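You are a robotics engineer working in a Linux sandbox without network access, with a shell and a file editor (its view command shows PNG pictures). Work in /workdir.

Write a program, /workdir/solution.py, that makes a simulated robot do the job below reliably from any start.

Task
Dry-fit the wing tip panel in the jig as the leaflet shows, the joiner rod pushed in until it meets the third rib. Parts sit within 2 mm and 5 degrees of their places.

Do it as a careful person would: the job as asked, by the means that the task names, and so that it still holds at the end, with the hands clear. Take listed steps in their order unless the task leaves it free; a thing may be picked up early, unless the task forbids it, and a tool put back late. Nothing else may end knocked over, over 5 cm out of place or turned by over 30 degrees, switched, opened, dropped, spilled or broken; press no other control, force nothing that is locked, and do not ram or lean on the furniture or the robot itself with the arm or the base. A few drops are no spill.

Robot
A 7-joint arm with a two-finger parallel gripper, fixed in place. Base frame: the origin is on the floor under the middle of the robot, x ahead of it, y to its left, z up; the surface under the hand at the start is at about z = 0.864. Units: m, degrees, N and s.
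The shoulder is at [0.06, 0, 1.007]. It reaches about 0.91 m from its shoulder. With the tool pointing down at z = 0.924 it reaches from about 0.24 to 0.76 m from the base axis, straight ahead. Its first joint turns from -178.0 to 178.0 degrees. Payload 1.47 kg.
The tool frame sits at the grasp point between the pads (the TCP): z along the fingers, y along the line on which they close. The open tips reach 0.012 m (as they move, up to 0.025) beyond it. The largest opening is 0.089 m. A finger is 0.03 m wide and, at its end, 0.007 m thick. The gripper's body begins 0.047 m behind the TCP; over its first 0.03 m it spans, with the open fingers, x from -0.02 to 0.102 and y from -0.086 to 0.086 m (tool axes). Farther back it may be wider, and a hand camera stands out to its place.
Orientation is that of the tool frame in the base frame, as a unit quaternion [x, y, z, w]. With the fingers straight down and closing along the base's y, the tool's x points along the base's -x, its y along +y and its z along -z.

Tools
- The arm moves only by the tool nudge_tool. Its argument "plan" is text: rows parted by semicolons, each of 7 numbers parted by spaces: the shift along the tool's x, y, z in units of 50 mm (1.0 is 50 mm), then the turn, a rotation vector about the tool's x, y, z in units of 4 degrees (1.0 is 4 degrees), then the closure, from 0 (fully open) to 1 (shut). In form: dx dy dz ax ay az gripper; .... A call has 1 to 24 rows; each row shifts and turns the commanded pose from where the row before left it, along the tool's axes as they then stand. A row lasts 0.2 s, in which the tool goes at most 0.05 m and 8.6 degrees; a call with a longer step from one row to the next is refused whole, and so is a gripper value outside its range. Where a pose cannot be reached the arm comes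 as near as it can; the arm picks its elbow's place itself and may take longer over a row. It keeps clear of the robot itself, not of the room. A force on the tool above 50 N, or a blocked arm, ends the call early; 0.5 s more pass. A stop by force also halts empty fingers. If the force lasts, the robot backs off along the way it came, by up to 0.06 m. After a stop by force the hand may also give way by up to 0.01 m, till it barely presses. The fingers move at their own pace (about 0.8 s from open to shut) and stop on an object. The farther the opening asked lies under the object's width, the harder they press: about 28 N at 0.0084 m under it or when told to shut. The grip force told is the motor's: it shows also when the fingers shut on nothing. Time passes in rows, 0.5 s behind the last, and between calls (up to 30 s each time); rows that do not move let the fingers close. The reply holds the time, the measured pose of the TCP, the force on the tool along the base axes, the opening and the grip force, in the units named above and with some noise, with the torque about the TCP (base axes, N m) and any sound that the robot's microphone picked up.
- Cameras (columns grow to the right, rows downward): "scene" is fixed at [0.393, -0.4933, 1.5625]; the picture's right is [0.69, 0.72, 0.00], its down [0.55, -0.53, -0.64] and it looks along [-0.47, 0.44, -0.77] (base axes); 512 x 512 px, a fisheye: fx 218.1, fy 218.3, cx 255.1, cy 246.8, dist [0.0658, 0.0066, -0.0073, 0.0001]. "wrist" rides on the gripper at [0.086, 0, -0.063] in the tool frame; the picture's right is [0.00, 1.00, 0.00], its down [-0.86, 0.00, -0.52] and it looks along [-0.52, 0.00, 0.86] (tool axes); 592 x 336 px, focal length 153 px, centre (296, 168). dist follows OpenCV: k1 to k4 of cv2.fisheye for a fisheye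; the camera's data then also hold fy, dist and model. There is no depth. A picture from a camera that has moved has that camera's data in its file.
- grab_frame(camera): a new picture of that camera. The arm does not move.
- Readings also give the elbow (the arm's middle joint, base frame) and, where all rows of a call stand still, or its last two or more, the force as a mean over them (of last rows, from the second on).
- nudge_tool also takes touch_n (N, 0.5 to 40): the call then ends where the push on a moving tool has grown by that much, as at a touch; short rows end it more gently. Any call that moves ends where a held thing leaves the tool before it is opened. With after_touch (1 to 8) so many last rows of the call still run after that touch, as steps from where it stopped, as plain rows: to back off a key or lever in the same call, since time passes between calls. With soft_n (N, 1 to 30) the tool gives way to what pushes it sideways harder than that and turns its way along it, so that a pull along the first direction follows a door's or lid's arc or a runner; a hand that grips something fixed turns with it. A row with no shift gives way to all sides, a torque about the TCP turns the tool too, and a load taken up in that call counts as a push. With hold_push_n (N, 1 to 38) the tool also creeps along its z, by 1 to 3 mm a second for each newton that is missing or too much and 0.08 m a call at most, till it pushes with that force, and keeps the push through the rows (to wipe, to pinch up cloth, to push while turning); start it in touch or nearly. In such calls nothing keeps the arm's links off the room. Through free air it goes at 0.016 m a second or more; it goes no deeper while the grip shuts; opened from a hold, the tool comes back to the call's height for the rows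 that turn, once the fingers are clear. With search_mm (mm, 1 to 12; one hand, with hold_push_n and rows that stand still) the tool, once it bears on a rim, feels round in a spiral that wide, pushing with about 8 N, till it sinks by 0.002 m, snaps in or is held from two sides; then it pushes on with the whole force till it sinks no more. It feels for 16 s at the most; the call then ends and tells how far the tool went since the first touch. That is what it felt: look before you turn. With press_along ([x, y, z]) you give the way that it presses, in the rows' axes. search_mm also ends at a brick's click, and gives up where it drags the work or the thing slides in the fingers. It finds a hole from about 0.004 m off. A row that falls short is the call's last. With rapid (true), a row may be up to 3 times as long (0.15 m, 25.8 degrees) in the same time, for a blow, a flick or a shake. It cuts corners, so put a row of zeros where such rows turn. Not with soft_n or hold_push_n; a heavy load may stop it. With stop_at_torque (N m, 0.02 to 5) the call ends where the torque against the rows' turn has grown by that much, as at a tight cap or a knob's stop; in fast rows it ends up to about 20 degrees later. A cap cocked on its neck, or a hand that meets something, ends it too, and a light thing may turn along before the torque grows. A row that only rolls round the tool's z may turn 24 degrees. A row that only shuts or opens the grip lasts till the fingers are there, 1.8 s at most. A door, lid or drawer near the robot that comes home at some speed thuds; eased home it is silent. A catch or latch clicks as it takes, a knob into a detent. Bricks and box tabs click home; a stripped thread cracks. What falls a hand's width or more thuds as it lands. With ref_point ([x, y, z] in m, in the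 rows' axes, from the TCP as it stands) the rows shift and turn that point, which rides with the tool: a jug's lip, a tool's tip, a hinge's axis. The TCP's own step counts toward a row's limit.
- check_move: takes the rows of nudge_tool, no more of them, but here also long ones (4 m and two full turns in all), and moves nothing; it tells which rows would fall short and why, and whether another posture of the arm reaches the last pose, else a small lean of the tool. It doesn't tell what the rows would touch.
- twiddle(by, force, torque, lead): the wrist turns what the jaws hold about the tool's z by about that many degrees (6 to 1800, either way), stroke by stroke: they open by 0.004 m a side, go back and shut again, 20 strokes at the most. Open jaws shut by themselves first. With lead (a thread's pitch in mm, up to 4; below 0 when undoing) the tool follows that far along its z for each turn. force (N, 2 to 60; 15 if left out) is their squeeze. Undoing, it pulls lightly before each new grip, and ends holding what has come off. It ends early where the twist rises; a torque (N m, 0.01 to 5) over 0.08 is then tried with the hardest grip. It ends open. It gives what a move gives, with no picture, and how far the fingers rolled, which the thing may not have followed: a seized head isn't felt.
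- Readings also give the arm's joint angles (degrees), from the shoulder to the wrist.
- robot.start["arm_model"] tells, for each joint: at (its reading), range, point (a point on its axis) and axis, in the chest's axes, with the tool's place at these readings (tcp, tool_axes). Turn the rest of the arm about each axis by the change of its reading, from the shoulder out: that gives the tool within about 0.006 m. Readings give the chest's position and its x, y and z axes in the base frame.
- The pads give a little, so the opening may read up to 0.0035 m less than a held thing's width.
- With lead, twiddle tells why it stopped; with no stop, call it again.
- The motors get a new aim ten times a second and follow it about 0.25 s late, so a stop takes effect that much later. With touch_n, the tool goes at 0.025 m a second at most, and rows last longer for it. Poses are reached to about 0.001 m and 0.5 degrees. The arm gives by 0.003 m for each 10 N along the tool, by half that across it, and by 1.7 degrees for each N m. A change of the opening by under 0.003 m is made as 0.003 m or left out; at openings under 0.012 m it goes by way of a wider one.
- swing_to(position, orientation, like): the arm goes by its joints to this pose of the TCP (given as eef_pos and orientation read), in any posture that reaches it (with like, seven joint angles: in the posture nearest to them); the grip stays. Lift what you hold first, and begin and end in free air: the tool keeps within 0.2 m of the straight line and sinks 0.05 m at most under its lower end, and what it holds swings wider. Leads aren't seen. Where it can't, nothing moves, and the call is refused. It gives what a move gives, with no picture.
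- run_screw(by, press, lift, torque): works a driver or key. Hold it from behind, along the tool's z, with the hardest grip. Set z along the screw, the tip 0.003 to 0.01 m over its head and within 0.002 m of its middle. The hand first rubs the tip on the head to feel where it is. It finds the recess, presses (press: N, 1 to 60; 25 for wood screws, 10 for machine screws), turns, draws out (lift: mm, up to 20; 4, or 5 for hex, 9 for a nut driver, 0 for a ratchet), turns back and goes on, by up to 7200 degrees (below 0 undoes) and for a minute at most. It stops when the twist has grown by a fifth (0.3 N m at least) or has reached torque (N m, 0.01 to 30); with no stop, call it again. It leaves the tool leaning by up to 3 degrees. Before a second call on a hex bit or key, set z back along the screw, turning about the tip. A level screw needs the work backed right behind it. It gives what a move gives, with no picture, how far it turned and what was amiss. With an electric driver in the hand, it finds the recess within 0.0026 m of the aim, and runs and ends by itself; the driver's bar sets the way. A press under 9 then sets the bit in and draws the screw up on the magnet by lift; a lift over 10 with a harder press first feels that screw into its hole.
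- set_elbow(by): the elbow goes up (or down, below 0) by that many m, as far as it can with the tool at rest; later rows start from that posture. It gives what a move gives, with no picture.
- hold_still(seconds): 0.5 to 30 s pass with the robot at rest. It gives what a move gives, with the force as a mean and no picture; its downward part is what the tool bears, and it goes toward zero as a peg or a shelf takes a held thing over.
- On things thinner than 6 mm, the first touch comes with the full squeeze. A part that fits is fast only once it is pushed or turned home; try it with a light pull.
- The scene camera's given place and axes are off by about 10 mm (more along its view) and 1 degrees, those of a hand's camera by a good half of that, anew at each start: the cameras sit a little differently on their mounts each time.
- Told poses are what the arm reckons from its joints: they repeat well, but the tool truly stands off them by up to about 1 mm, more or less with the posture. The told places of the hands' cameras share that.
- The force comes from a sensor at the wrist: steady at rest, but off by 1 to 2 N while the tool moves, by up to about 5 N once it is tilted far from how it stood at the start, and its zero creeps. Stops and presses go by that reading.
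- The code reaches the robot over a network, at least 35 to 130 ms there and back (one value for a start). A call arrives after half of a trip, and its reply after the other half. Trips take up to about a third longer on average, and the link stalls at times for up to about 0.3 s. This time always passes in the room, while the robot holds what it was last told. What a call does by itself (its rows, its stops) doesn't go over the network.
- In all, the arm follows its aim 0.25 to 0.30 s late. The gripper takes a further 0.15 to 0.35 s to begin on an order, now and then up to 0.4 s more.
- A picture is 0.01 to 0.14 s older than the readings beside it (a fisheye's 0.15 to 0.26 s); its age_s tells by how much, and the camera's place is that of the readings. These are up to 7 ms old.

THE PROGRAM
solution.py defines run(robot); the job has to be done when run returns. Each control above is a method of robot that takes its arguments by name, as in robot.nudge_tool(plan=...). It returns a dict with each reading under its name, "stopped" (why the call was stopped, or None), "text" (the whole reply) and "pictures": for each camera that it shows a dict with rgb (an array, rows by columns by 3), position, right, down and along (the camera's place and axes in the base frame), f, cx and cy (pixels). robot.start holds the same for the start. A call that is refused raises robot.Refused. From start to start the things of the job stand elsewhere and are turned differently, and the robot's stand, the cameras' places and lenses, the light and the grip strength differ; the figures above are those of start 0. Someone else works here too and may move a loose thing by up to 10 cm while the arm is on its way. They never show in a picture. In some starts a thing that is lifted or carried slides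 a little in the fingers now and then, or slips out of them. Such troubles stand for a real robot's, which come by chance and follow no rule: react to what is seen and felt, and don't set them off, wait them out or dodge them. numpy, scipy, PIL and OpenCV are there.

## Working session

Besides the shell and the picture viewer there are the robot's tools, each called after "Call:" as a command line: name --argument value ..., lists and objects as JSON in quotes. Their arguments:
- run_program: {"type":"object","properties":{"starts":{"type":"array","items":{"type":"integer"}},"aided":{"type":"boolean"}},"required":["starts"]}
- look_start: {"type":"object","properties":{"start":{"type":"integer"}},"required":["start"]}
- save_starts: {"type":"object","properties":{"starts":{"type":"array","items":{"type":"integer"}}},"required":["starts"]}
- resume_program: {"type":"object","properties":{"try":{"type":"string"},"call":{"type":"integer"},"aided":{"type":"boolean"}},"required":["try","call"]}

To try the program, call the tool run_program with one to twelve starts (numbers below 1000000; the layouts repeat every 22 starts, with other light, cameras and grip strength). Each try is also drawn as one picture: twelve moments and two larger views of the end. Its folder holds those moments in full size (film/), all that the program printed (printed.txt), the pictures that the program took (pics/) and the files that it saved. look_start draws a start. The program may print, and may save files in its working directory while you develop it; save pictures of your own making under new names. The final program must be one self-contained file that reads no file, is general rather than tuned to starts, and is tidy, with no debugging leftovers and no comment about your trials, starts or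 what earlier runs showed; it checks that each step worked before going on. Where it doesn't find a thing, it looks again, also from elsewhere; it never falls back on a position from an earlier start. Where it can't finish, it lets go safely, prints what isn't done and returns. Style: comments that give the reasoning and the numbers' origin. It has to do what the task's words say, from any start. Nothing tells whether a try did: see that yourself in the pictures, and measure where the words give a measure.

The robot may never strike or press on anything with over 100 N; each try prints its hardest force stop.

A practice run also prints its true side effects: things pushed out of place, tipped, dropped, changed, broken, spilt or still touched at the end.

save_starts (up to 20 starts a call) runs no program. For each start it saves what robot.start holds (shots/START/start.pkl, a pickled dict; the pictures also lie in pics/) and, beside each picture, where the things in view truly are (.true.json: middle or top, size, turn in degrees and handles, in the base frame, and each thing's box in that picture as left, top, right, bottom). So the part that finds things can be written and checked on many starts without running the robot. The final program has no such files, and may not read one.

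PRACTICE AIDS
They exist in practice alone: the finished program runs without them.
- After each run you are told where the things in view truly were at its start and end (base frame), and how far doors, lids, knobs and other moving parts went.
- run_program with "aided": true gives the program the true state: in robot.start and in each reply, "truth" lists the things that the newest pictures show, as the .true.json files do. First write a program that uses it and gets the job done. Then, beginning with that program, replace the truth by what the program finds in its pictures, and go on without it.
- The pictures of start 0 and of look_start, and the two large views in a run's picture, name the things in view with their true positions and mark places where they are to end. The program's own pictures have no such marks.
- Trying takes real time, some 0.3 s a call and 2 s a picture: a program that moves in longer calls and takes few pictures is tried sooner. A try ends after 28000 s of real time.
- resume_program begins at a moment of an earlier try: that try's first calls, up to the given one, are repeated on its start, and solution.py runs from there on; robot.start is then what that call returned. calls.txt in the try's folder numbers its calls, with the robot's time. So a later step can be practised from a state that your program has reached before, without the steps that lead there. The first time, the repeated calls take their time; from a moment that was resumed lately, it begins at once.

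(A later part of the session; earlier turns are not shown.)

Call:
run_program --starts '[243,244,245,246,247,248,249,250,251,252,253,282]'

```text
start 243: the program ran to its end; ended at 1059 s after 651 calls; force stops 0; side effects: none; picture: runs/076_start243/film.png
truly, at the start (base frame, m): slotted main spar middle [0.308, 0.372, 0.884], turned -48.0 degrees; notched trailing edge middle [0.333, 0.395, 0.886], turned -48.0 degrees; bored root rib middle [0.664, 0.244, 0.886], turned -30.0 degrees; bored root rib middle [0.591, 0.286, 0.886], turned -30.0 degrees; outer rib middle [0.567, 0.3, 0.886], turned -30.0 degrees; outer rib middle [0.615, 0.272, 0.886], turned -30.0 degrees; outer rib middle [0.64, 0.258, 0.886], turned -30.0 degrees; outer rib middle [0.688, 0.23, 0.886], turned -30.0 degrees; slotted tip block middle [0.112, 0.791, 0.877], turned 35.0 degrees; leading edge dowel middle [0.273, 0.34, 0.883], turned -48.0 degrees; square top spar middle [0.29, 0.356, 0.883], turned -48.0 degrees; carbon joiner rod middle [0.069, 0.554, 0.884], turned -38.0 degrees; stick rest middle [0.306, 0.371, 0.873], turned -48.0 degrees; joiner rest middle [0.069, 0.555, 0.873], turned -38.0 degrees
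truly, at the end (base frame, m): slotted main spar middle [0.385, 0.498, 0.889], turned -45.0 degrees; notched trailing edge middle [0.461, 0.574, 0.884], turned -45.0 degrees; bored root rib middle [0.35, 0.569, 0.893], turned -45.0 degrees; bored root rib middle [0.315, 0.604, 0.893], turned -45.0 degrees; outer rib middle [0.386, 0.533, 0.893], turned -45.0 degrees; outer rib middle [0.421, 0.498, 0.893], turned -45.0 degrees; outer rib middle [0.456, 0.463, 0.893], turned -45.0 degrees; outer rib middle [0.491, 0.427, 0.893], turned -45.0 degrees; slotted tip block middle [0.498, 0.416, 0.893], turned -45.0 degrees; leading edge dowel middle [0.349, 0.479, 0.893], turned -45.0 degrees; square top spar middle [0.377, 0.506, 0.904], turned -45.0 degrees; carbon joiner rod middle [0.338, 0.58, 0.892], turned 135.0 degrees; stick rest middle [0.307, 0.372, 0.873], turned -46.0 degrees; wing panel leaflet middle [0.609, 0.652, 1.179], turned -46.0 degrees; waxed paper carton middle [0.686, 0.502, 0.889], turned -51.0 degrees; joiner rest middle [0.069, 0.555, 0.873], turned -38.0 degrees
truly, parts that move: upper right workbench drawer slides from 0 (shut) to 300 (open) mm: 0 at the start, 0 to 0 on the way, 0 at the end
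The panel is dry-fitted, with the joiner rod against the third rib.

start 244: the program ran to its end; ended at 1105 s after 701 calls; force stops 0; side effects: none; picture: runs/076_start244/film.png
truly, at the start (base frame, m): slotted main spar middle [0.197, 0.34, 0.884], turned -48.0 degrees; notched trailing edge middle [0.223, 0.362, 0.886], turned -48.0 degrees; bored root rib middle [0.528, 0.238, 0.886], turned -36.0 degrees; bored root rib middle [0.46, 0.287, 0.886], turned -36.0 degrees; outer rib middle [0.438, 0.304, 0.886], turned -36.0 degrees; outer rib middle [0.483, 0.271, 0.886], turned -36.0 degrees; outer rib middle [0.506, 0.255, 0.886], turned -36.0 degrees; outer rib middle [0.551, 0.222, 0.886], turned -36.0 degrees; slotted tip block middle [0.075, 0.724, 0.877], turned 169.0 degrees; leading edge dowel middle [0.162, 0.308, 0.883], turned -48.0 degrees; square top spar middle [0.179, 0.324, 0.883], turned -48.0 degrees; carbon joiner rod middle [0.018, 0.508, 0.884], turned -59.0 degrees; stick rest middle [0.196, 0.338, 0.873], turned -48.0 degrees; wing panel leaflet middle [0.524, 0.61, 1.179], turned -45.0 degrees; joiner rest middle [0.019, 0.509, 0.873], turned -59.0 degrees; rib holder middle [0.493, 0.261, 0.872], turned -36.0 degrees
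truly, at the end (base frame, m): slotted main spar middle [0.28, 0.463, 0.889], turned -45.0 degrees; notched trailing edge middle [0.355, 0.538, 0.884], turned -45.0 degrees; bored root rib middle [0.245, 0.533, 0.893], turned -45.0 degrees; bored root rib middle [0.209, 0.569, 0.893], turned -45.0 degrees; outer rib middle [0.28, 0.498, 0.893], turned -45.0 degrees; outer rib middle [0.315, 0.463, 0.893], turned -45.0 degrees; outer rib middle [0.35, 0.427, 0.893], turned -45.0 degrees; outer rib middle [0.385, 0.392, 0.893], turned -45.0 degrees; slotted tip block middle [0.391, 0.382, 0.893], turned -45.0 degrees; leading edge dowel middle [0.243, 0.443, 0.893], turned -45.0 degrees; square top spar middle [0.271, 0.471, 0.904], turned -45.0 degrees; carbon joiner rod middle [0.232, 0.545, 0.892], turned 135.0 degrees; stick rest middle [0.196, 0.338, 0.873], turned -49.0 degrees; wing panel leaflet middle [0.524, 0.61, 1.179], turned -45.0 degrees; joiner rest middle [0.019, 0.509, 0.873], turned -59.0 degrees; rib holder middle [0.493, 0.261, 0.872], turned -36.0 degrees
Fetching it back: the rib 1 of the holder slipped out of the fingers.
The panel is dry-fitted, with the joiner rod against the third rib.

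start 245: the program ran to its end; ended at 961 s after 626 calls; force stops 0; side effects: none; picture: runs/076_start245/film.png
truly, at the start (base frame, m): slotted main spar middle [0.116, 0.417, 0.884], turned -47.0 degrees; notched trailing edge middle [0.141, 0.44, 0.886], turned -47.0 degrees; bored root rib middle [0.479, 0.205, 0.886], turned -27.0 degrees; bored root rib middle [0.404, 0.243, 0.886], turned -27.0 degrees; outer rib middle [0.379, 0.255, 0.886], turned -27.0 degrees; outer rib middle [0.429, 0.23, 0.886], turned -27.0 degrees; outer rib middle [0.454, 0.218, 0.886], turned -27.0 degrees; outer rib middle [0.504, 0.193, 0.886], turned -27.0 degrees; slotted tip block middle [0.039, 0.669, 0.877], turned -143.0 degrees; leading edge dowel middle [0.081, 0.384, 0.883], turned -47.0 degrees; square top spar middle [0.098, 0.4, 0.883], turned -47.0 degrees; carbon joiner rod middle [-0.093, 0.614, 0.884], turned -58.0 degrees; stick rest middle [0.114, 0.416, 0.873], turned -47.0 degrees; joiner rest middle [-0.093, 0.614, 0.873], turned -58.0 degrees; wing panel leaflet middle [0.476, 0.646, 1.179], turned -45.0 degrees
truly, at the end (base frame, m): slotted main spar middle [0.244, 0.498, 0.889], turned -45.0 degrees; notched trailing edge middle [0.32, 0.574, 0.884], turned -45.0 degrees; bored root rib middle [0.209, 0.569, 0.893], turned -45.0 degrees; bored root rib middle [0.174, 0.604, 0.893], turned -45.0 degrees; outer rib middle [0.244, 0.533, 0.893], turned -45.0 degrees; outer rib middle [0.279, 0.498, 0.893], turned -45.0 degrees; outer rib middle [0.315, 0.463, 0.893], turned -45.0 degrees; outer rib middle [0.35, 0.427, 0.893], turned -45.0 degrees; slotted tip block middle [0.356, 0.416, 0.893], turned -45.0 degrees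; leading edge dowel middle [0.208, 0.479, 0.893], turned -45.0 degrees; square top spar middle [0.236, 0.506, 0.904], turned -45.0 degrees; carbon joiner rod middle [0.196, 0.579, 0.892], turned 135.0 degrees; stick rest middle [0.114, 0.415, 0.873], turned -47.0 degrees; wing panel leaflet middle [0.476, 0.646, 1.179], turned -45.0 degrees; waxed paper carton middle [0.544, 0.502, 0.889], turned -51.0 degrees; rib holder middle [0.44, 0.222, 0.872], turned -26.0 degrees
The panel is dry-fitted, with the joiner rod against the third rib.

start 246: the program ran to its end; ended at 1063 s after 632 calls; force stops 0; side effects: none; picture: runs/076_start246/film.png
truly, at the start (base frame, m): slotted main spar middle [0.257, 0.366, 0.884], turned -48.0 degrees; notched trailing edge middle [0.282, 0.388, 0.886], turned -48.0 degrees; bored root rib middle [0.544, 0.17, 0.886], turned -29.0 degrees; bored root rib middle [0.471, 0.211, 0.886], turned -29.0 degrees; outer rib middle [0.446, 0.224, 0.886], turned -29.0 degrees; outer rib middle [0.495, 0.197, 0.886], turned -29.0 degrees; outer rib middle [0.52, 0.184, 0.886], turned -29.0 degrees; outer rib middle [0.569, 0.157, 0.886], turned -29.0 degrees; slotted tip block middle [0.195, 0.66, 0.877], turned -43.0 degrees; leading edge dowel middle [0.222, 0.334, 0.883], turned -48.0 degrees; square top spar middle [0.239, 0.349, 0.883], turned -48.0 degrees; carbon joiner rod middle [0.058, 0.522, 0.884], turned -27.0 degrees; joiner rest middle [0.058, 0.523, 0.873], turned -27.0 degrees; stick rest middle [0.255, 0.364, 0.873], turned -48.0 degrees
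truly, at the end (base frame, m): slotted main spar middle [0.35, 0.463, 0.889], turned -45.0 degrees; notched trailing edge middle [0.426, 0.539, 0.884], turned -45.0 degrees; bored root rib middle [0.315, 0.533, 0.893], turned -45.0 degrees; bored root rib middle [0.279, 0.568, 0.893], turned -45.0 degrees; outer rib middle [0.35, 0.498, 0.893], turned -45.0 degrees; outer rib middle [0.385, 0.463, 0.893], turned -45.0 degrees; outer rib middle [0.421, 0.427, 0.893], turned -45.0 degrees; outer rib middle [0.456, 0.392, 0.893], turned -45.0 degrees; slotted tip block middle [0.462, 0.381, 0.893], turned -44.0 degrees; leading edge dowel middle [0.314, 0.443, 0.893], turned -45.0 degrees; square top spar middle [0.341, 0.471, 0.904], turned -45.0 degrees; carbon joiner rod middle [0.302, 0.544, 0.892], turned 135.0 degrees; stick rest middle [0.256, 0.364, 0.873], turned -48.0 degrees; wing panel leaflet middle [0.582, 0.611, 1.179], turned -45.0 degrees; waxed paper carton middle [0.65, 0.467, 0.889], turned -51.0 degrees; upper right workbench drawer middle [0.319, 0.434, 0.72], slid to 0.0 (shut 0.0, open 0.3)
truly, parts that move: upper right workbench drawer slides from 0 (shut) to 300 (open) mm: 0 at the start, 0 to 0 on the way, 0 at the end; lower right workbench drawer slides from 0 (shut) to 300 (open) mm: 0 at the start, 0 to 0 on the way, 0 at the end
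The panel is dry-fitted, with the joiner rod against the third rib.

start 247: the program ran to its end; ended at 1018 s after 634 calls; force stops 0; side effects: none; picture: runs/076_start247/film.png
truly, at the start (base frame, m): slotted main spar middle [0.152, 0.383, 0.884], turned -38.0 degrees; notched trailing edge middle [0.173, 0.409, 0.886], turned -38.0 degrees; bored root rib middle [0.449, 0.129, 0.886], turned -65.0 degrees; bored root rib middle [0.414, 0.206, 0.886], turned -65.0 degrees; outer rib middle [0.402, 0.231, 0.886], turned -65.0 degrees; outer rib middle [0.425, 0.18, 0.886], turned -65.0 degrees; outer rib middle [0.437, 0.155, 0.886], turned -65.0 degrees; outer rib middle [0.46, 0.104, 0.886], turned -65.0 degrees; slotted tip block middle [0.07, 0.71, 0.877], turned -160.0 degrees; leading edge dowel middle [0.122, 0.346, 0.883], turned -38.0 degrees; square top spar middle [0.137, 0.364, 0.883], turned -38.0 degrees; carbon joiner rod middle [-0.051, 0.564, 0.884], turned -29.0 degrees; rib holder middle [0.429, 0.166, 0.872], turned -65.0 degrees; wing panel leaflet middle [0.511, 0.611, 1.179], turned -45.0 degrees; waxed paper carton middle [0.58, 0.467, 0.889], turned -51.0 degrees; stick rest middle [0.151, 0.381, 0.873], turned -38.0 degrees
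truly, at the end (base frame, m): slotted main spar middle [0.279, 0.463, 0.889], turned -45.0 degrees; notched trailing edge middle [0.355, 0.539, 0.884], turned -45.0 degrees; bored root rib middle [0.244, 0.533, 0.893], turned -45.0 degrees; bored root rib middle [0.209, 0.569, 0.893], turned -45.0 degrees; outer rib middle [0.279, 0.498, 0.893], turned -45.0 degrees; outer rib middle [0.315, 0.463, 0.893], turned -45.0 degrees; outer rib middle [0.35, 0.428, 0.893], turned -45.0 degrees; outer rib middle [0.385, 0.392, 0.893], turned -45.0 degrees; slotted tip block middle [0.392, 0.381, 0.893], turned -45.0 degrees; leading edge dowel middle [0.243, 0.443, 0.893], turned -45.0 degrees; square top spar middle [0.271, 0.47, 0.904], turned -45.0 degrees; carbon joiner rod middle [0.232, 0.544, 0.892], turned 135.0 degrees; stick rest middle [0.151, 0.381, 0.873], turned -38.0 degrees; wing panel leaflet middle [0.511, 0.611, 1.179], turned -45.0 degrees; waxed paper carton middle [0.58, 0.467, 0.889], turned -51.0 degrees; rib holder middle [0.429, 0.167, 0.872], turned -66.0 degrees
The panel is dry-fitted, with the joiner rod against the third rib.

start 248: the program ran to its end; ended at 1074 s after 645 calls; force stops 0; side effects: none; picture: runs/076_start248/film.png
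truly, at the start (base frame, m): slotted main spar middle [0.153, 0.453, 0.884], turned -38.0 degrees; notched trailing edge middle [0.174, 0.48, 0.886], turned -38.0 degrees; bored root rib middle [0.409, 0.267, 0.886], turned -48.0 degrees; bored root rib middle [0.353, 0.33, 0.886], turned -48.0 degrees; outer rib middle [0.334, 0.35, 0.886], turned -48.0 degrees; outer rib middle [0.371, 0.309, 0.886], turned -48.0 degrees; outer rib middle [0.39, 0.288, 0.886], turned -48.0 degrees; outer rib middle [0.427, 0.246, 0.886], turned -48.0 degrees; slotted tip block middle [0.032, 0.757, 0.877], turned 6.0 degrees; leading edge dowel middle [0.124, 0.416, 0.883], turned -38.0 degrees; square top spar middle [0.139, 0.434, 0.883], turned -38.0 degrees; carbon joiner rod middle [-0.068, 0.633, 0.884], turned -38.0 degrees; stick rest middle [0.152, 0.452, 0.873], turned -38.0 degrees; joiner rest middle [-0.068, 0.633, 0.873], turned -38.0 degrees
truly, at the end (base frame, m): slotted main spar middle [0.244, 0.569, 0.889], turned -45.0 degrees; notched trailing edge middle [0.32, 0.644, 0.884], turned -45.0 degrees; bored root rib middle [0.209, 0.639, 0.893], turned -45.0 degrees; bored root rib middle [0.174, 0.675, 0.893], turned -45.0 degrees; outer rib middle [0.244, 0.604, 0.893], turned -45.0 degrees; outer rib middle [0.279, 0.569, 0.893], turned -45.0 degrees; outer rib middle [0.315, 0.533, 0.893], turned -45.0 degrees; outer rib middle [0.35, 0.498, 0.893], turned -45.0 degrees; slotted tip block middle [0.356, 0.488, 0.893], turned -45.0 degrees; leading edge dowel middle [0.208, 0.549, 0.893], turned -45.0 degrees; square top spar middle [0.236, 0.577, 0.904], turned -45.0 degrees; carbon joiner rod middle [0.196, 0.651, 0.892], turned 135.0 degrees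; stick rest middle [0.152, 0.452, 0.873], turned -38.0 degrees; waxed paper carton middle [0.544, 0.573, 0.889], turned -51.0 degrees; rib holder middle [0.378, 0.297, 0.872], turned -48.0 degrees; joiner rest middle [-0.067, 0.634, 0.873], turned -38.0 degrees
The panel is dry-fitted, with the joiner rod against the third rib.

start 249: the program ran to its end; ended at 1017 s after 648 calls; force stops 0; side effects: none; picture: runs/076_start249/film.png
truly, at the start (base frame, m): slotted main spar middle [0.127, 0.395, 0.884], turned -44.0 degrees; notched trailing edge middle [0.151, 0.419, 0.886], turned -44.0 degrees; bored root rib middle [0.379, 0.196, 0.886], turned -54.0 degrees; bored root rib middle [0.33, 0.264, 0.886], turned -54.0 degrees; outer rib middle [0.314, 0.287, 0.886], turned -54.0 degrees; outer rib middle [0.347, 0.241, 0.886], turned -54.0 degrees; outer rib middle [0.363, 0.219, 0.886], turned -54.0 degrees; outer rib middle [0.396, 0.173, 0.886], turned -54.0 degrees; slotted tip block middle [0.05, 0.731, 0.877], turned 116.0 degrees; leading edge dowel middle [0.094, 0.361, 0.883], turned -44.0 degrees; square top spar middle [0.11, 0.378, 0.883], turned -44.0 degrees; carbon joiner rod middle [-0.061, 0.588, 0.884], turned -23.0 degrees; stick rest middle [0.126, 0.394, 0.873], turned -44.0 degrees; joiner rest middle [-0.061, 0.589, 0.873], turned -23.0 degrees; rib holder middle [0.353, 0.229, 0.872], turned -54.0 degrees; wing panel leaflet middle [0.476, 0.646, 1.179], turned -45.0 degrees
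truly, at the end (base frame, m): slotted main spar middle [0.244, 0.498, 0.889], turned -45.0 degrees; notched trailing edge middle [0.32, 0.574, 0.884], turned -45.0 degrees; bored root rib middle [0.208, 0.569, 0.893], turned -45.0 degrees; bored root rib middle [0.173, 0.604, 0.893], turned -45.0 degrees; outer rib middle [0.244, 0.533, 0.893], turned -45.0 degrees; outer rib middle [0.279, 0.498, 0.893], turned -45.0 degrees; outer rib middle [0.315, 0.463, 0.893], turned -45.0 degrees; outer rib middle [0.35, 0.428, 0.893], turned -45.0 degrees; slotted tip block middle [0.356, 0.417, 0.893], turned -45.0 degrees; leading edge dowel middle [0.208, 0.478, 0.893], turned -45.0 degrees; square top spar middle [0.236, 0.506, 0.904], turned -45.0 degrees; carbon joiner rod middle [0.196, 0.58, 0.892], turned 135.0 degrees; stick rest middle [0.126, 0.394, 0.873], turned -44.0 degrees; wing panel leaflet middle [0.476, 0.646, 1.179], turned -45.0 degrees; rib holder middle [0.353, 0.229, 0.872], turned -54.0 degrees; waxed paper carton middle [0.544, 0.502, 0.889], turned -51.0 degrees
truly, parts that move: upper right workbench drawer slides from 0 (shut) to 300 (open) mm: 0 at the start, 0 to 0 on the way, 0 at the end; lower right workbench drawer slides from 0 (shut) to 300 (open) mm: 0 at the start, 0 to 0 on the way, 0 at the end; upper left workbench drawer slides from 0 (shut) to 300 (open) mm: 0 at the start, 0 to 0 on the way, 0 at the end
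The panel is dry-fitted, with the joiner rod against the third rib.

start 250: the program ran to its end; ended at 1023 s after 681 calls; force stops 0; side effects: none; picture: runs/076_start250/film.png
truly, at the start (base frame, m): slotted main spar middle [0.132, 0.476, 0.884], turned -50.0 degrees; notched trailing edge middle [0.158, 0.498, 0.886], turned -50.0 degrees; bored root rib middle [0.398, 0.259, 0.886], turned -56.0 degrees; bored root rib middle [0.351, 0.329, 0.886], turned -56.0 degrees; outer rib middle [0.335, 0.352, 0.886], turned -56.0 degrees; outer rib middle [0.366, 0.306, 0.886], turned -56.0 degrees; outer rib middle [0.382, 0.283, 0.886], turned -56.0 degrees; outer rib middle [0.413, 0.236, 0.886], turned -56.0 degrees; slotted tip block middle [0.059, 0.777, 0.877], turned 130.0 degrees; leading edge dowel middle [0.096, 0.446, 0.883], turned -50.0 degrees; square top spar middle [0.114, 0.461, 0.883], turned -50.0 degrees; carbon joiner rod middle [-0.058, 0.635, 0.884], turned -32.0 degrees; stick rest middle [0.131, 0.475, 0.873], turned -50.0 degrees; rib holder middle [0.372, 0.293, 0.872], turned -56.0 degrees; joiner rest middle [-0.058, 0.636, 0.873], turned -32.0 degrees; upper right workbench drawer middle [0.213, 0.54, 0.72], slid to 0.0 (shut 0.0, open 0.3)
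truly, at the end (base frame, m): slotted main spar middle [0.244, 0.569, 0.889], turned -45.0 degrees; notched trailing edge middle [0.32, 0.644, 0.884], turned -45.0 degrees; bored root rib middle [0.209, 0.639, 0.893], turned -45.0 degrees; bored root rib middle [0.173, 0.675, 0.893], turned -45.0 degrees; outer rib middle [0.244, 0.604, 0.893], turned -45.0 degrees; outer rib middle [0.279, 0.569, 0.893], turned -45.0 degrees; outer rib middle [0.315, 0.533, 0.893], turned -45.0 degrees; outer rib middle [0.35, 0.498, 0.893], turned -45.0 degrees; slotted tip block middle [0.356, 0.487, 0.893], turned -45.0 degrees; leading edge dowel middle [0.208, 0.549, 0.893], turned -45.0 degrees; square top spar middle [0.236, 0.576, 0.904], turned -45.0 degrees; carbon joiner rod middle [0.196, 0.65, 0.892], turned 135.0 degrees; stick rest middle [0.13, 0.475, 0.873], turned -50.0 degrees; wing panel leaflet middle [0.476, 0.717, 1.179], turned -45.0 degrees; waxed paper carton middle [0.544, 0.573, 0.889], turned -51.0 degrees; rib holder middle [0.372, 0.293, 0.872], turned -56.0 degrees
truly, parts that move: upper right workbench drawer slides from 0 (shut) to 300 (open) mm: 0 at the start, 0 to 0 on the way, 0 at the end; lower right workbench drawer slides from 0 (shut) to 300 (open) mm: 0 at the start, 0 to 0 on the way, 0 at the end
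The panel is dry-fitted, with the joiner rod against the third rib.

start 251: the program ran to its end; ended at 1039 s after 655 calls; force stops 0; side effects: none; picture: runs/076_start251/film.png
truly, at the start (base frame, m): slotted main spar middle [0.289, 0.392, 0.884], turned -52.0 degrees; notched trailing edge middle [0.315, 0.413, 0.886], turned -52.0 degrees; bored root rib middle [0.582, 0.19, 0.886], turned -27.0 degrees; bored root rib middle [0.507, 0.228, 0.886], turned -27.0 degrees; outer rib middle [0.482, 0.241, 0.886], turned -27.0 degrees; outer rib middle [0.532, 0.216, 0.886], turned -27.0 degrees; outer rib middle [0.557, 0.203, 0.886], turned -27.0 degrees; outer rib middle [0.607, 0.178, 0.886], turned -27.0 degrees; slotted tip block middle [0.066, 0.771, 0.877], turned -99.0 degrees; leading edge dowel middle [0.251, 0.363, 0.883], turned -52.0 degrees; square top spar middle [0.27, 0.377, 0.883], turned -52.0 degrees; carbon joiner rod middle [0.152, 0.631, 0.884], turned -59.0 degrees; rib holder middle [0.543, 0.207, 0.872], turned -27.0 degrees; stick rest middle [0.287, 0.391, 0.873], turned -52.0 degrees
truly, at the end (base frame, m): slotted main spar middle [0.385, 0.498, 0.889], turned -45.0 degrees; notched trailing edge middle [0.461, 0.574, 0.884], turned -45.0 degrees; bored root rib middle [0.35, 0.569, 0.893], turned -45.0 degrees; bored root rib middle [0.314, 0.604, 0.893], turned -45.0 degrees; outer rib middle [0.385, 0.533, 0.893], turned -45.0 degrees; outer rib middle [0.42, 0.498, 0.893], turned -45.0 degrees; outer rib middle [0.456, 0.463, 0.893], turned -45.0 degrees; outer rib middle [0.491, 0.427, 0.893], turned -45.0 degrees; slotted tip block middle [0.498, 0.416, 0.893], turned -45.0 degrees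; leading edge dowel middle [0.35, 0.478, 0.893], turned -45.0 degrees; square top spar middle [0.377, 0.505, 0.904], turned -45.0 degrees; carbon joiner rod middle [0.338, 0.58, 0.892], turned 135.0 degrees; stick rest middle [0.287, 0.39, 0.873], turned -51.0 degrees; wing panel leaflet middle [0.617, 0.646, 1.179], turned -45.0 degrees; joiner rest middle [0.153, 0.631, 0.873], turned -58.0 degrees; waxed paper carton middle [0.686, 0.502, 0.889], turned -51.0 degrees
truly, parts that move: upper right workbench drawer slides from 0 (shut) to 300 (open) mm: 0 at the start, 0 to 0 on the way, 0 at the end; upper left workbench drawer slides from 0 (shut) to 300 (open) mm: 0 at the start, 0 to 0 on the way, 0 at the end
The panel is dry-fitted, with the joiner rod against the third rib.

start 252: the program ran to its end; ended at 1160 s after 711 calls; force stops 0; side effects: none; picture: runs/076_start252/film.png
truly, at the start (base frame, m): slotted main spar middle [0.19, 0.489, 0.884], turned -54.0 degrees; notched trailing edge middle [0.217, 0.508, 0.886], turned -54.0 degrees; bored root rib middle [0.541, 0.274, 0.886], turned -80.0 degrees; bored root rib middle [0.527, 0.356, 0.886], turned -80.0 degrees; outer rib middle [0.522, 0.384, 0.886], turned -80.0 degrees; outer rib middle [0.532, 0.329, 0.886], turned -80.0 degrees; outer rib middle [0.536, 0.301, 0.886], turned -80.0 degrees; outer rib middle [0.546, 0.246, 0.886], turned -80.0 degrees; slotted tip block middle [0.12, 0.768, 0.877], turned -101.0 degrees; leading edge dowel middle [0.151, 0.461, 0.883], turned -54.0 degrees; square top spar middle [0.17, 0.475, 0.883], turned -54.0 degrees; carbon joiner rod middle [-0.004, 0.654, 0.884], turned -58.0 degrees; rib holder middle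 [0.532, 0.315, 0.872], turned -80.0 degrees
truly, at the end (base frame, m): slotted main spar middle [0.315, 0.569, 0.889], turned -45.0 degrees; notched trailing edge middle [0.39, 0.645, 0.884], turned -45.0 degrees; bored root rib middle [0.279, 0.639, 0.893], turned -45.0 degrees; bored root rib middle [0.244, 0.674, 0.893], turned -45.0 degrees; outer rib middle [0.315, 0.604, 0.893], turned -45.0 degrees; outer rib middle [0.35, 0.569, 0.893], turned -45.0 degrees; outer rib middle [0.385, 0.533, 0.893], turned -45.0 degrees; outer rib middle [0.421, 0.498, 0.893], turned -45.0 degrees; slotted tip block middle [0.427, 0.487, 0.893], turned -45.0 degrees; leading edge dowel middle [0.278, 0.549, 0.893], turned -45.0 degrees; square top spar middle [0.307, 0.576, 0.904], turned -45.0 degrees; carbon joiner rod middle [0.267, 0.65, 0.892], turned 135.0 degrees; stick rest middle [0.19, 0.488, 0.873], turned -54.0 degrees; wing panel leaflet middle [0.553, 0.714, 1.179], turned -44.0 degrees; waxed paper carton middle [0.615, 0.573, 0.889], turned -51.0 degrees; rib holder middle [0.531, 0.315, 0.872], turned -80.0 degrees
Fetching it back: the main spar slipped out of the fingers.
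The panel is dry-fitted, with the joiner rod against the third rib.

start 253: the program ran to its end; ended at 1142 s after 698 calls; force stops 0; side effects: none; picture: runs/076_start253/film.png
truly, at the start (base frame, m): slotted main spar middle [0.26, 0.336, 0.884], turned -46.0 degrees; notched trailing edge middle [0.284, 0.359, 0.886], turned -46.0 degrees; bored root rib middle [0.563, 0.184, 0.886], turned -68.0 degrees; bored root rib middle [0.532, 0.262, 0.886], turned -68.0 degrees; outer rib middle [0.521, 0.288, 0.886], turned -68.0 degrees; outer rib middle [0.542, 0.236, 0.886], turned -68.0 degrees; outer rib middle [0.553, 0.21, 0.886], turned -68.0 degrees; outer rib middle [0.574, 0.158, 0.886], turned -68.0 degrees; slotted tip block middle [-0.013, 0.719, 0.877], turned -47.0 degrees; leading edge dowel middle [0.226, 0.303, 0.883], turned -46.0 degrees; square top spar middle [0.242, 0.319, 0.883], turned -46.0 degrees; stick rest middle [0.258, 0.335, 0.873], turned -46.0 degrees; wing panel leaflet middle [0.582, 0.611, 1.179], turned -45.0 degrees; joiner rest middle [0.085, 0.576, 0.873], turned -79.0 degrees; rib holder middle [0.545, 0.222, 0.872], turned -68.0 degrees; waxed paper carton middle [0.65, 0.467, 0.889], turned -51.0 degrees
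truly, at the end (base frame, m): slotted main spar middle [0.35, 0.463, 0.889], turned -45.0 degrees; notched trailing edge middle [0.426, 0.538, 0.884], turned -45.0 degrees; bored root rib middle [0.315, 0.534, 0.893], turned -45.0 degrees; bored root rib middle [0.28, 0.569, 0.893], turned -45.0 degrees; outer rib middle [0.35, 0.498, 0.893], turned -45.0 degrees; outer rib middle [0.385, 0.463, 0.893], turned -45.0 degrees; outer rib middle [0.421, 0.428, 0.893], turned -45.0 degrees; outer rib middle [0.456, 0.392, 0.893], turned -45.0 degrees; slotted tip block middle [0.462, 0.382, 0.893], turned -45.0 degrees; leading edge dowel middle [0.314, 0.443, 0.893], turned -45.0 degrees; square top spar middle [0.342, 0.47, 0.904], turned -45.0 degrees; carbon joiner rod middle [0.303, 0.545, 0.892], turned 135.0 degrees; stick rest middle [0.258, 0.334, 0.873], turned -46.0 degrees; wing panel leaflet middle [0.582, 0.611, 1.179], turned -45.0 degrees; waxed paper carton middle [0.65, 0.467, 0.889], turned -51.0 degrees; joiner rest middle [0.085, 0.576, 0.873], turned -79.0 degrees
truly, parts that move: upper right workbench drawer slides from 0 (shut) to 300 (open) mm: 0 at the start, 0 to 0 on the way, 0 at the end; lower right workbench drawer slides from 0 (shut) to 300 (open) mm: 0 at the start, 0 to 0 on the way, 0 at the end; upper left workbench drawer slides from 0 (shut) to 300 (open) mm: 0 at the start, 0 to 0 on the way, 0 at the end
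Fetching it back: the rib 2 of the holder slipped out of the fingers.
The panel is dry-fitted, with the joiner rod against the third rib.

start 282: the program ran to its end; ended at 1062 s after 637 calls; force stops 0; side effects: none; picture: runs/076_start282/film.png
truly, at the start (base frame, m): slotted main spar middle [0.476, 0.179, 0.884], turned -95.0 degrees; notched trailing edge middle [0.51, 0.176, 0.886], turned -95.0 degrees; bored root rib middle [0.683, -0.133, 0.886], turned -77.0 degrees; bored root rib middle [0.664, -0.051, 0.886], turned -77.0 degrees; outer rib middle [0.658, -0.024, 0.886], turned -77.0 degrees; outer rib middle [0.67, -0.078, 0.886], turned -77.0 degrees; outer rib middle [0.677, -0.105, 0.886], turned -77.0 degrees; outer rib middle [0.69, -0.16, 0.886], turned -77.0 degrees; slotted tip block middle [0.471, 0.578, 0.877], turned 5.0 degrees; leading edge dowel middle [0.429, 0.183, 0.883], turned -95.0 degrees; square top spar middle [0.453, 0.181, 0.883], turned -95.0 degrees; carbon joiner rod middle [0.526, 0.573, 0.884], turned -97.0 degrees; joiner rest middle [0.527, 0.572, 0.873], turned -97.0 degrees; stick rest middle [0.474, 0.179, 0.873], turned -95.0 degrees
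truly, at the end (base frame, m): slotted main spar middle [0.625, 0.229, 0.889], turned -90.0 degrees; notched trailing edge middle [0.732, 0.229, 0.884], turned -90.0 degrees; bored root rib middle [0.649, 0.305, 0.893], turned -90.0 degrees; bored root rib middle [0.649, 0.354, 0.893], turned -90.0 degrees; outer rib middle [0.65, 0.254, 0.893], turned -90.0 degrees; outer rib middle [0.65, 0.205, 0.893], turned -90.0 degrees; outer rib middle [0.65, 0.155, 0.893], turned -90.0 degrees; outer rib middle [0.65, 0.105, 0.893], turned -90.0 degrees; slotted tip block middle [0.646, 0.092, 0.893], turned -90.0 degrees; leading edge dowel middle [0.585, 0.241, 0.893], turned -90.0 degrees; square top spar middle [0.624, 0.241, 0.904], turned -90.0 degrees; carbon joiner rod middle [0.648, 0.321, 0.892], turned 90.0 degrees; stick rest middle [0.474, 0.179, 0.873], turned -95.0 degrees; wing panel leaflet middle [0.895, 0.164, 1.179], turned -89.0 degrees; waxed paper carton middle [0.84, 0.02, 0.889], turned -96.0 degrees; upper right workbench drawer middle [0.582, 0.231, 0.72], slid to 0.0 (shut 0.0, open 0.3)
truly, parts that move: upper right workbench drawer slides from 0 (shut) to 300 (open) mm: 0 at the start, 0 to 0 on the way, 0 at the end; lower right workbench drawer slides from 0 (shut) to 300 (open) mm: 0 at the start, 0 to 0 on the way, 0 at the end; upper left workbench drawer slides from 0 (shut) to 300 (open) mm: 0 at the start, 0 to 0 on the way, 0 at the end; lower left workbench drawer slides from 0 (shut) to 300 (open) mm: 0 at the start, 0 to 0 on the way, 0 at the end
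The panel is dry-fitted, with the joiner rod against the third rib.
```

```bash
cd /workdir && cmp solution.py old/final_076.py && echo same && python -m py_compile solution.py && echo compiles; grep -c '#D' solution.py; grep -nE "open\(|truth|pickle|imwrite|np\.save|np\.load" solution.py; wc -l solution.py; for d in runs/076_start*; do cmp -s $d/solution.py solution.py && echo "$d identical"; done
```

```text
same
compiles
0
1714 solution.py
runs/076_start243 identical
runs/076_start244 identical
runs/076_start245 identical
runs/076_start246 identical
runs/076_start247 identical
runs/076_start248 identical
runs/076_start249 identical
runs/076_start250 identical
runs/076_start251 identical
runs/076_start252 identical
runs/076_start253 identical
runs/076_start282 identical
```

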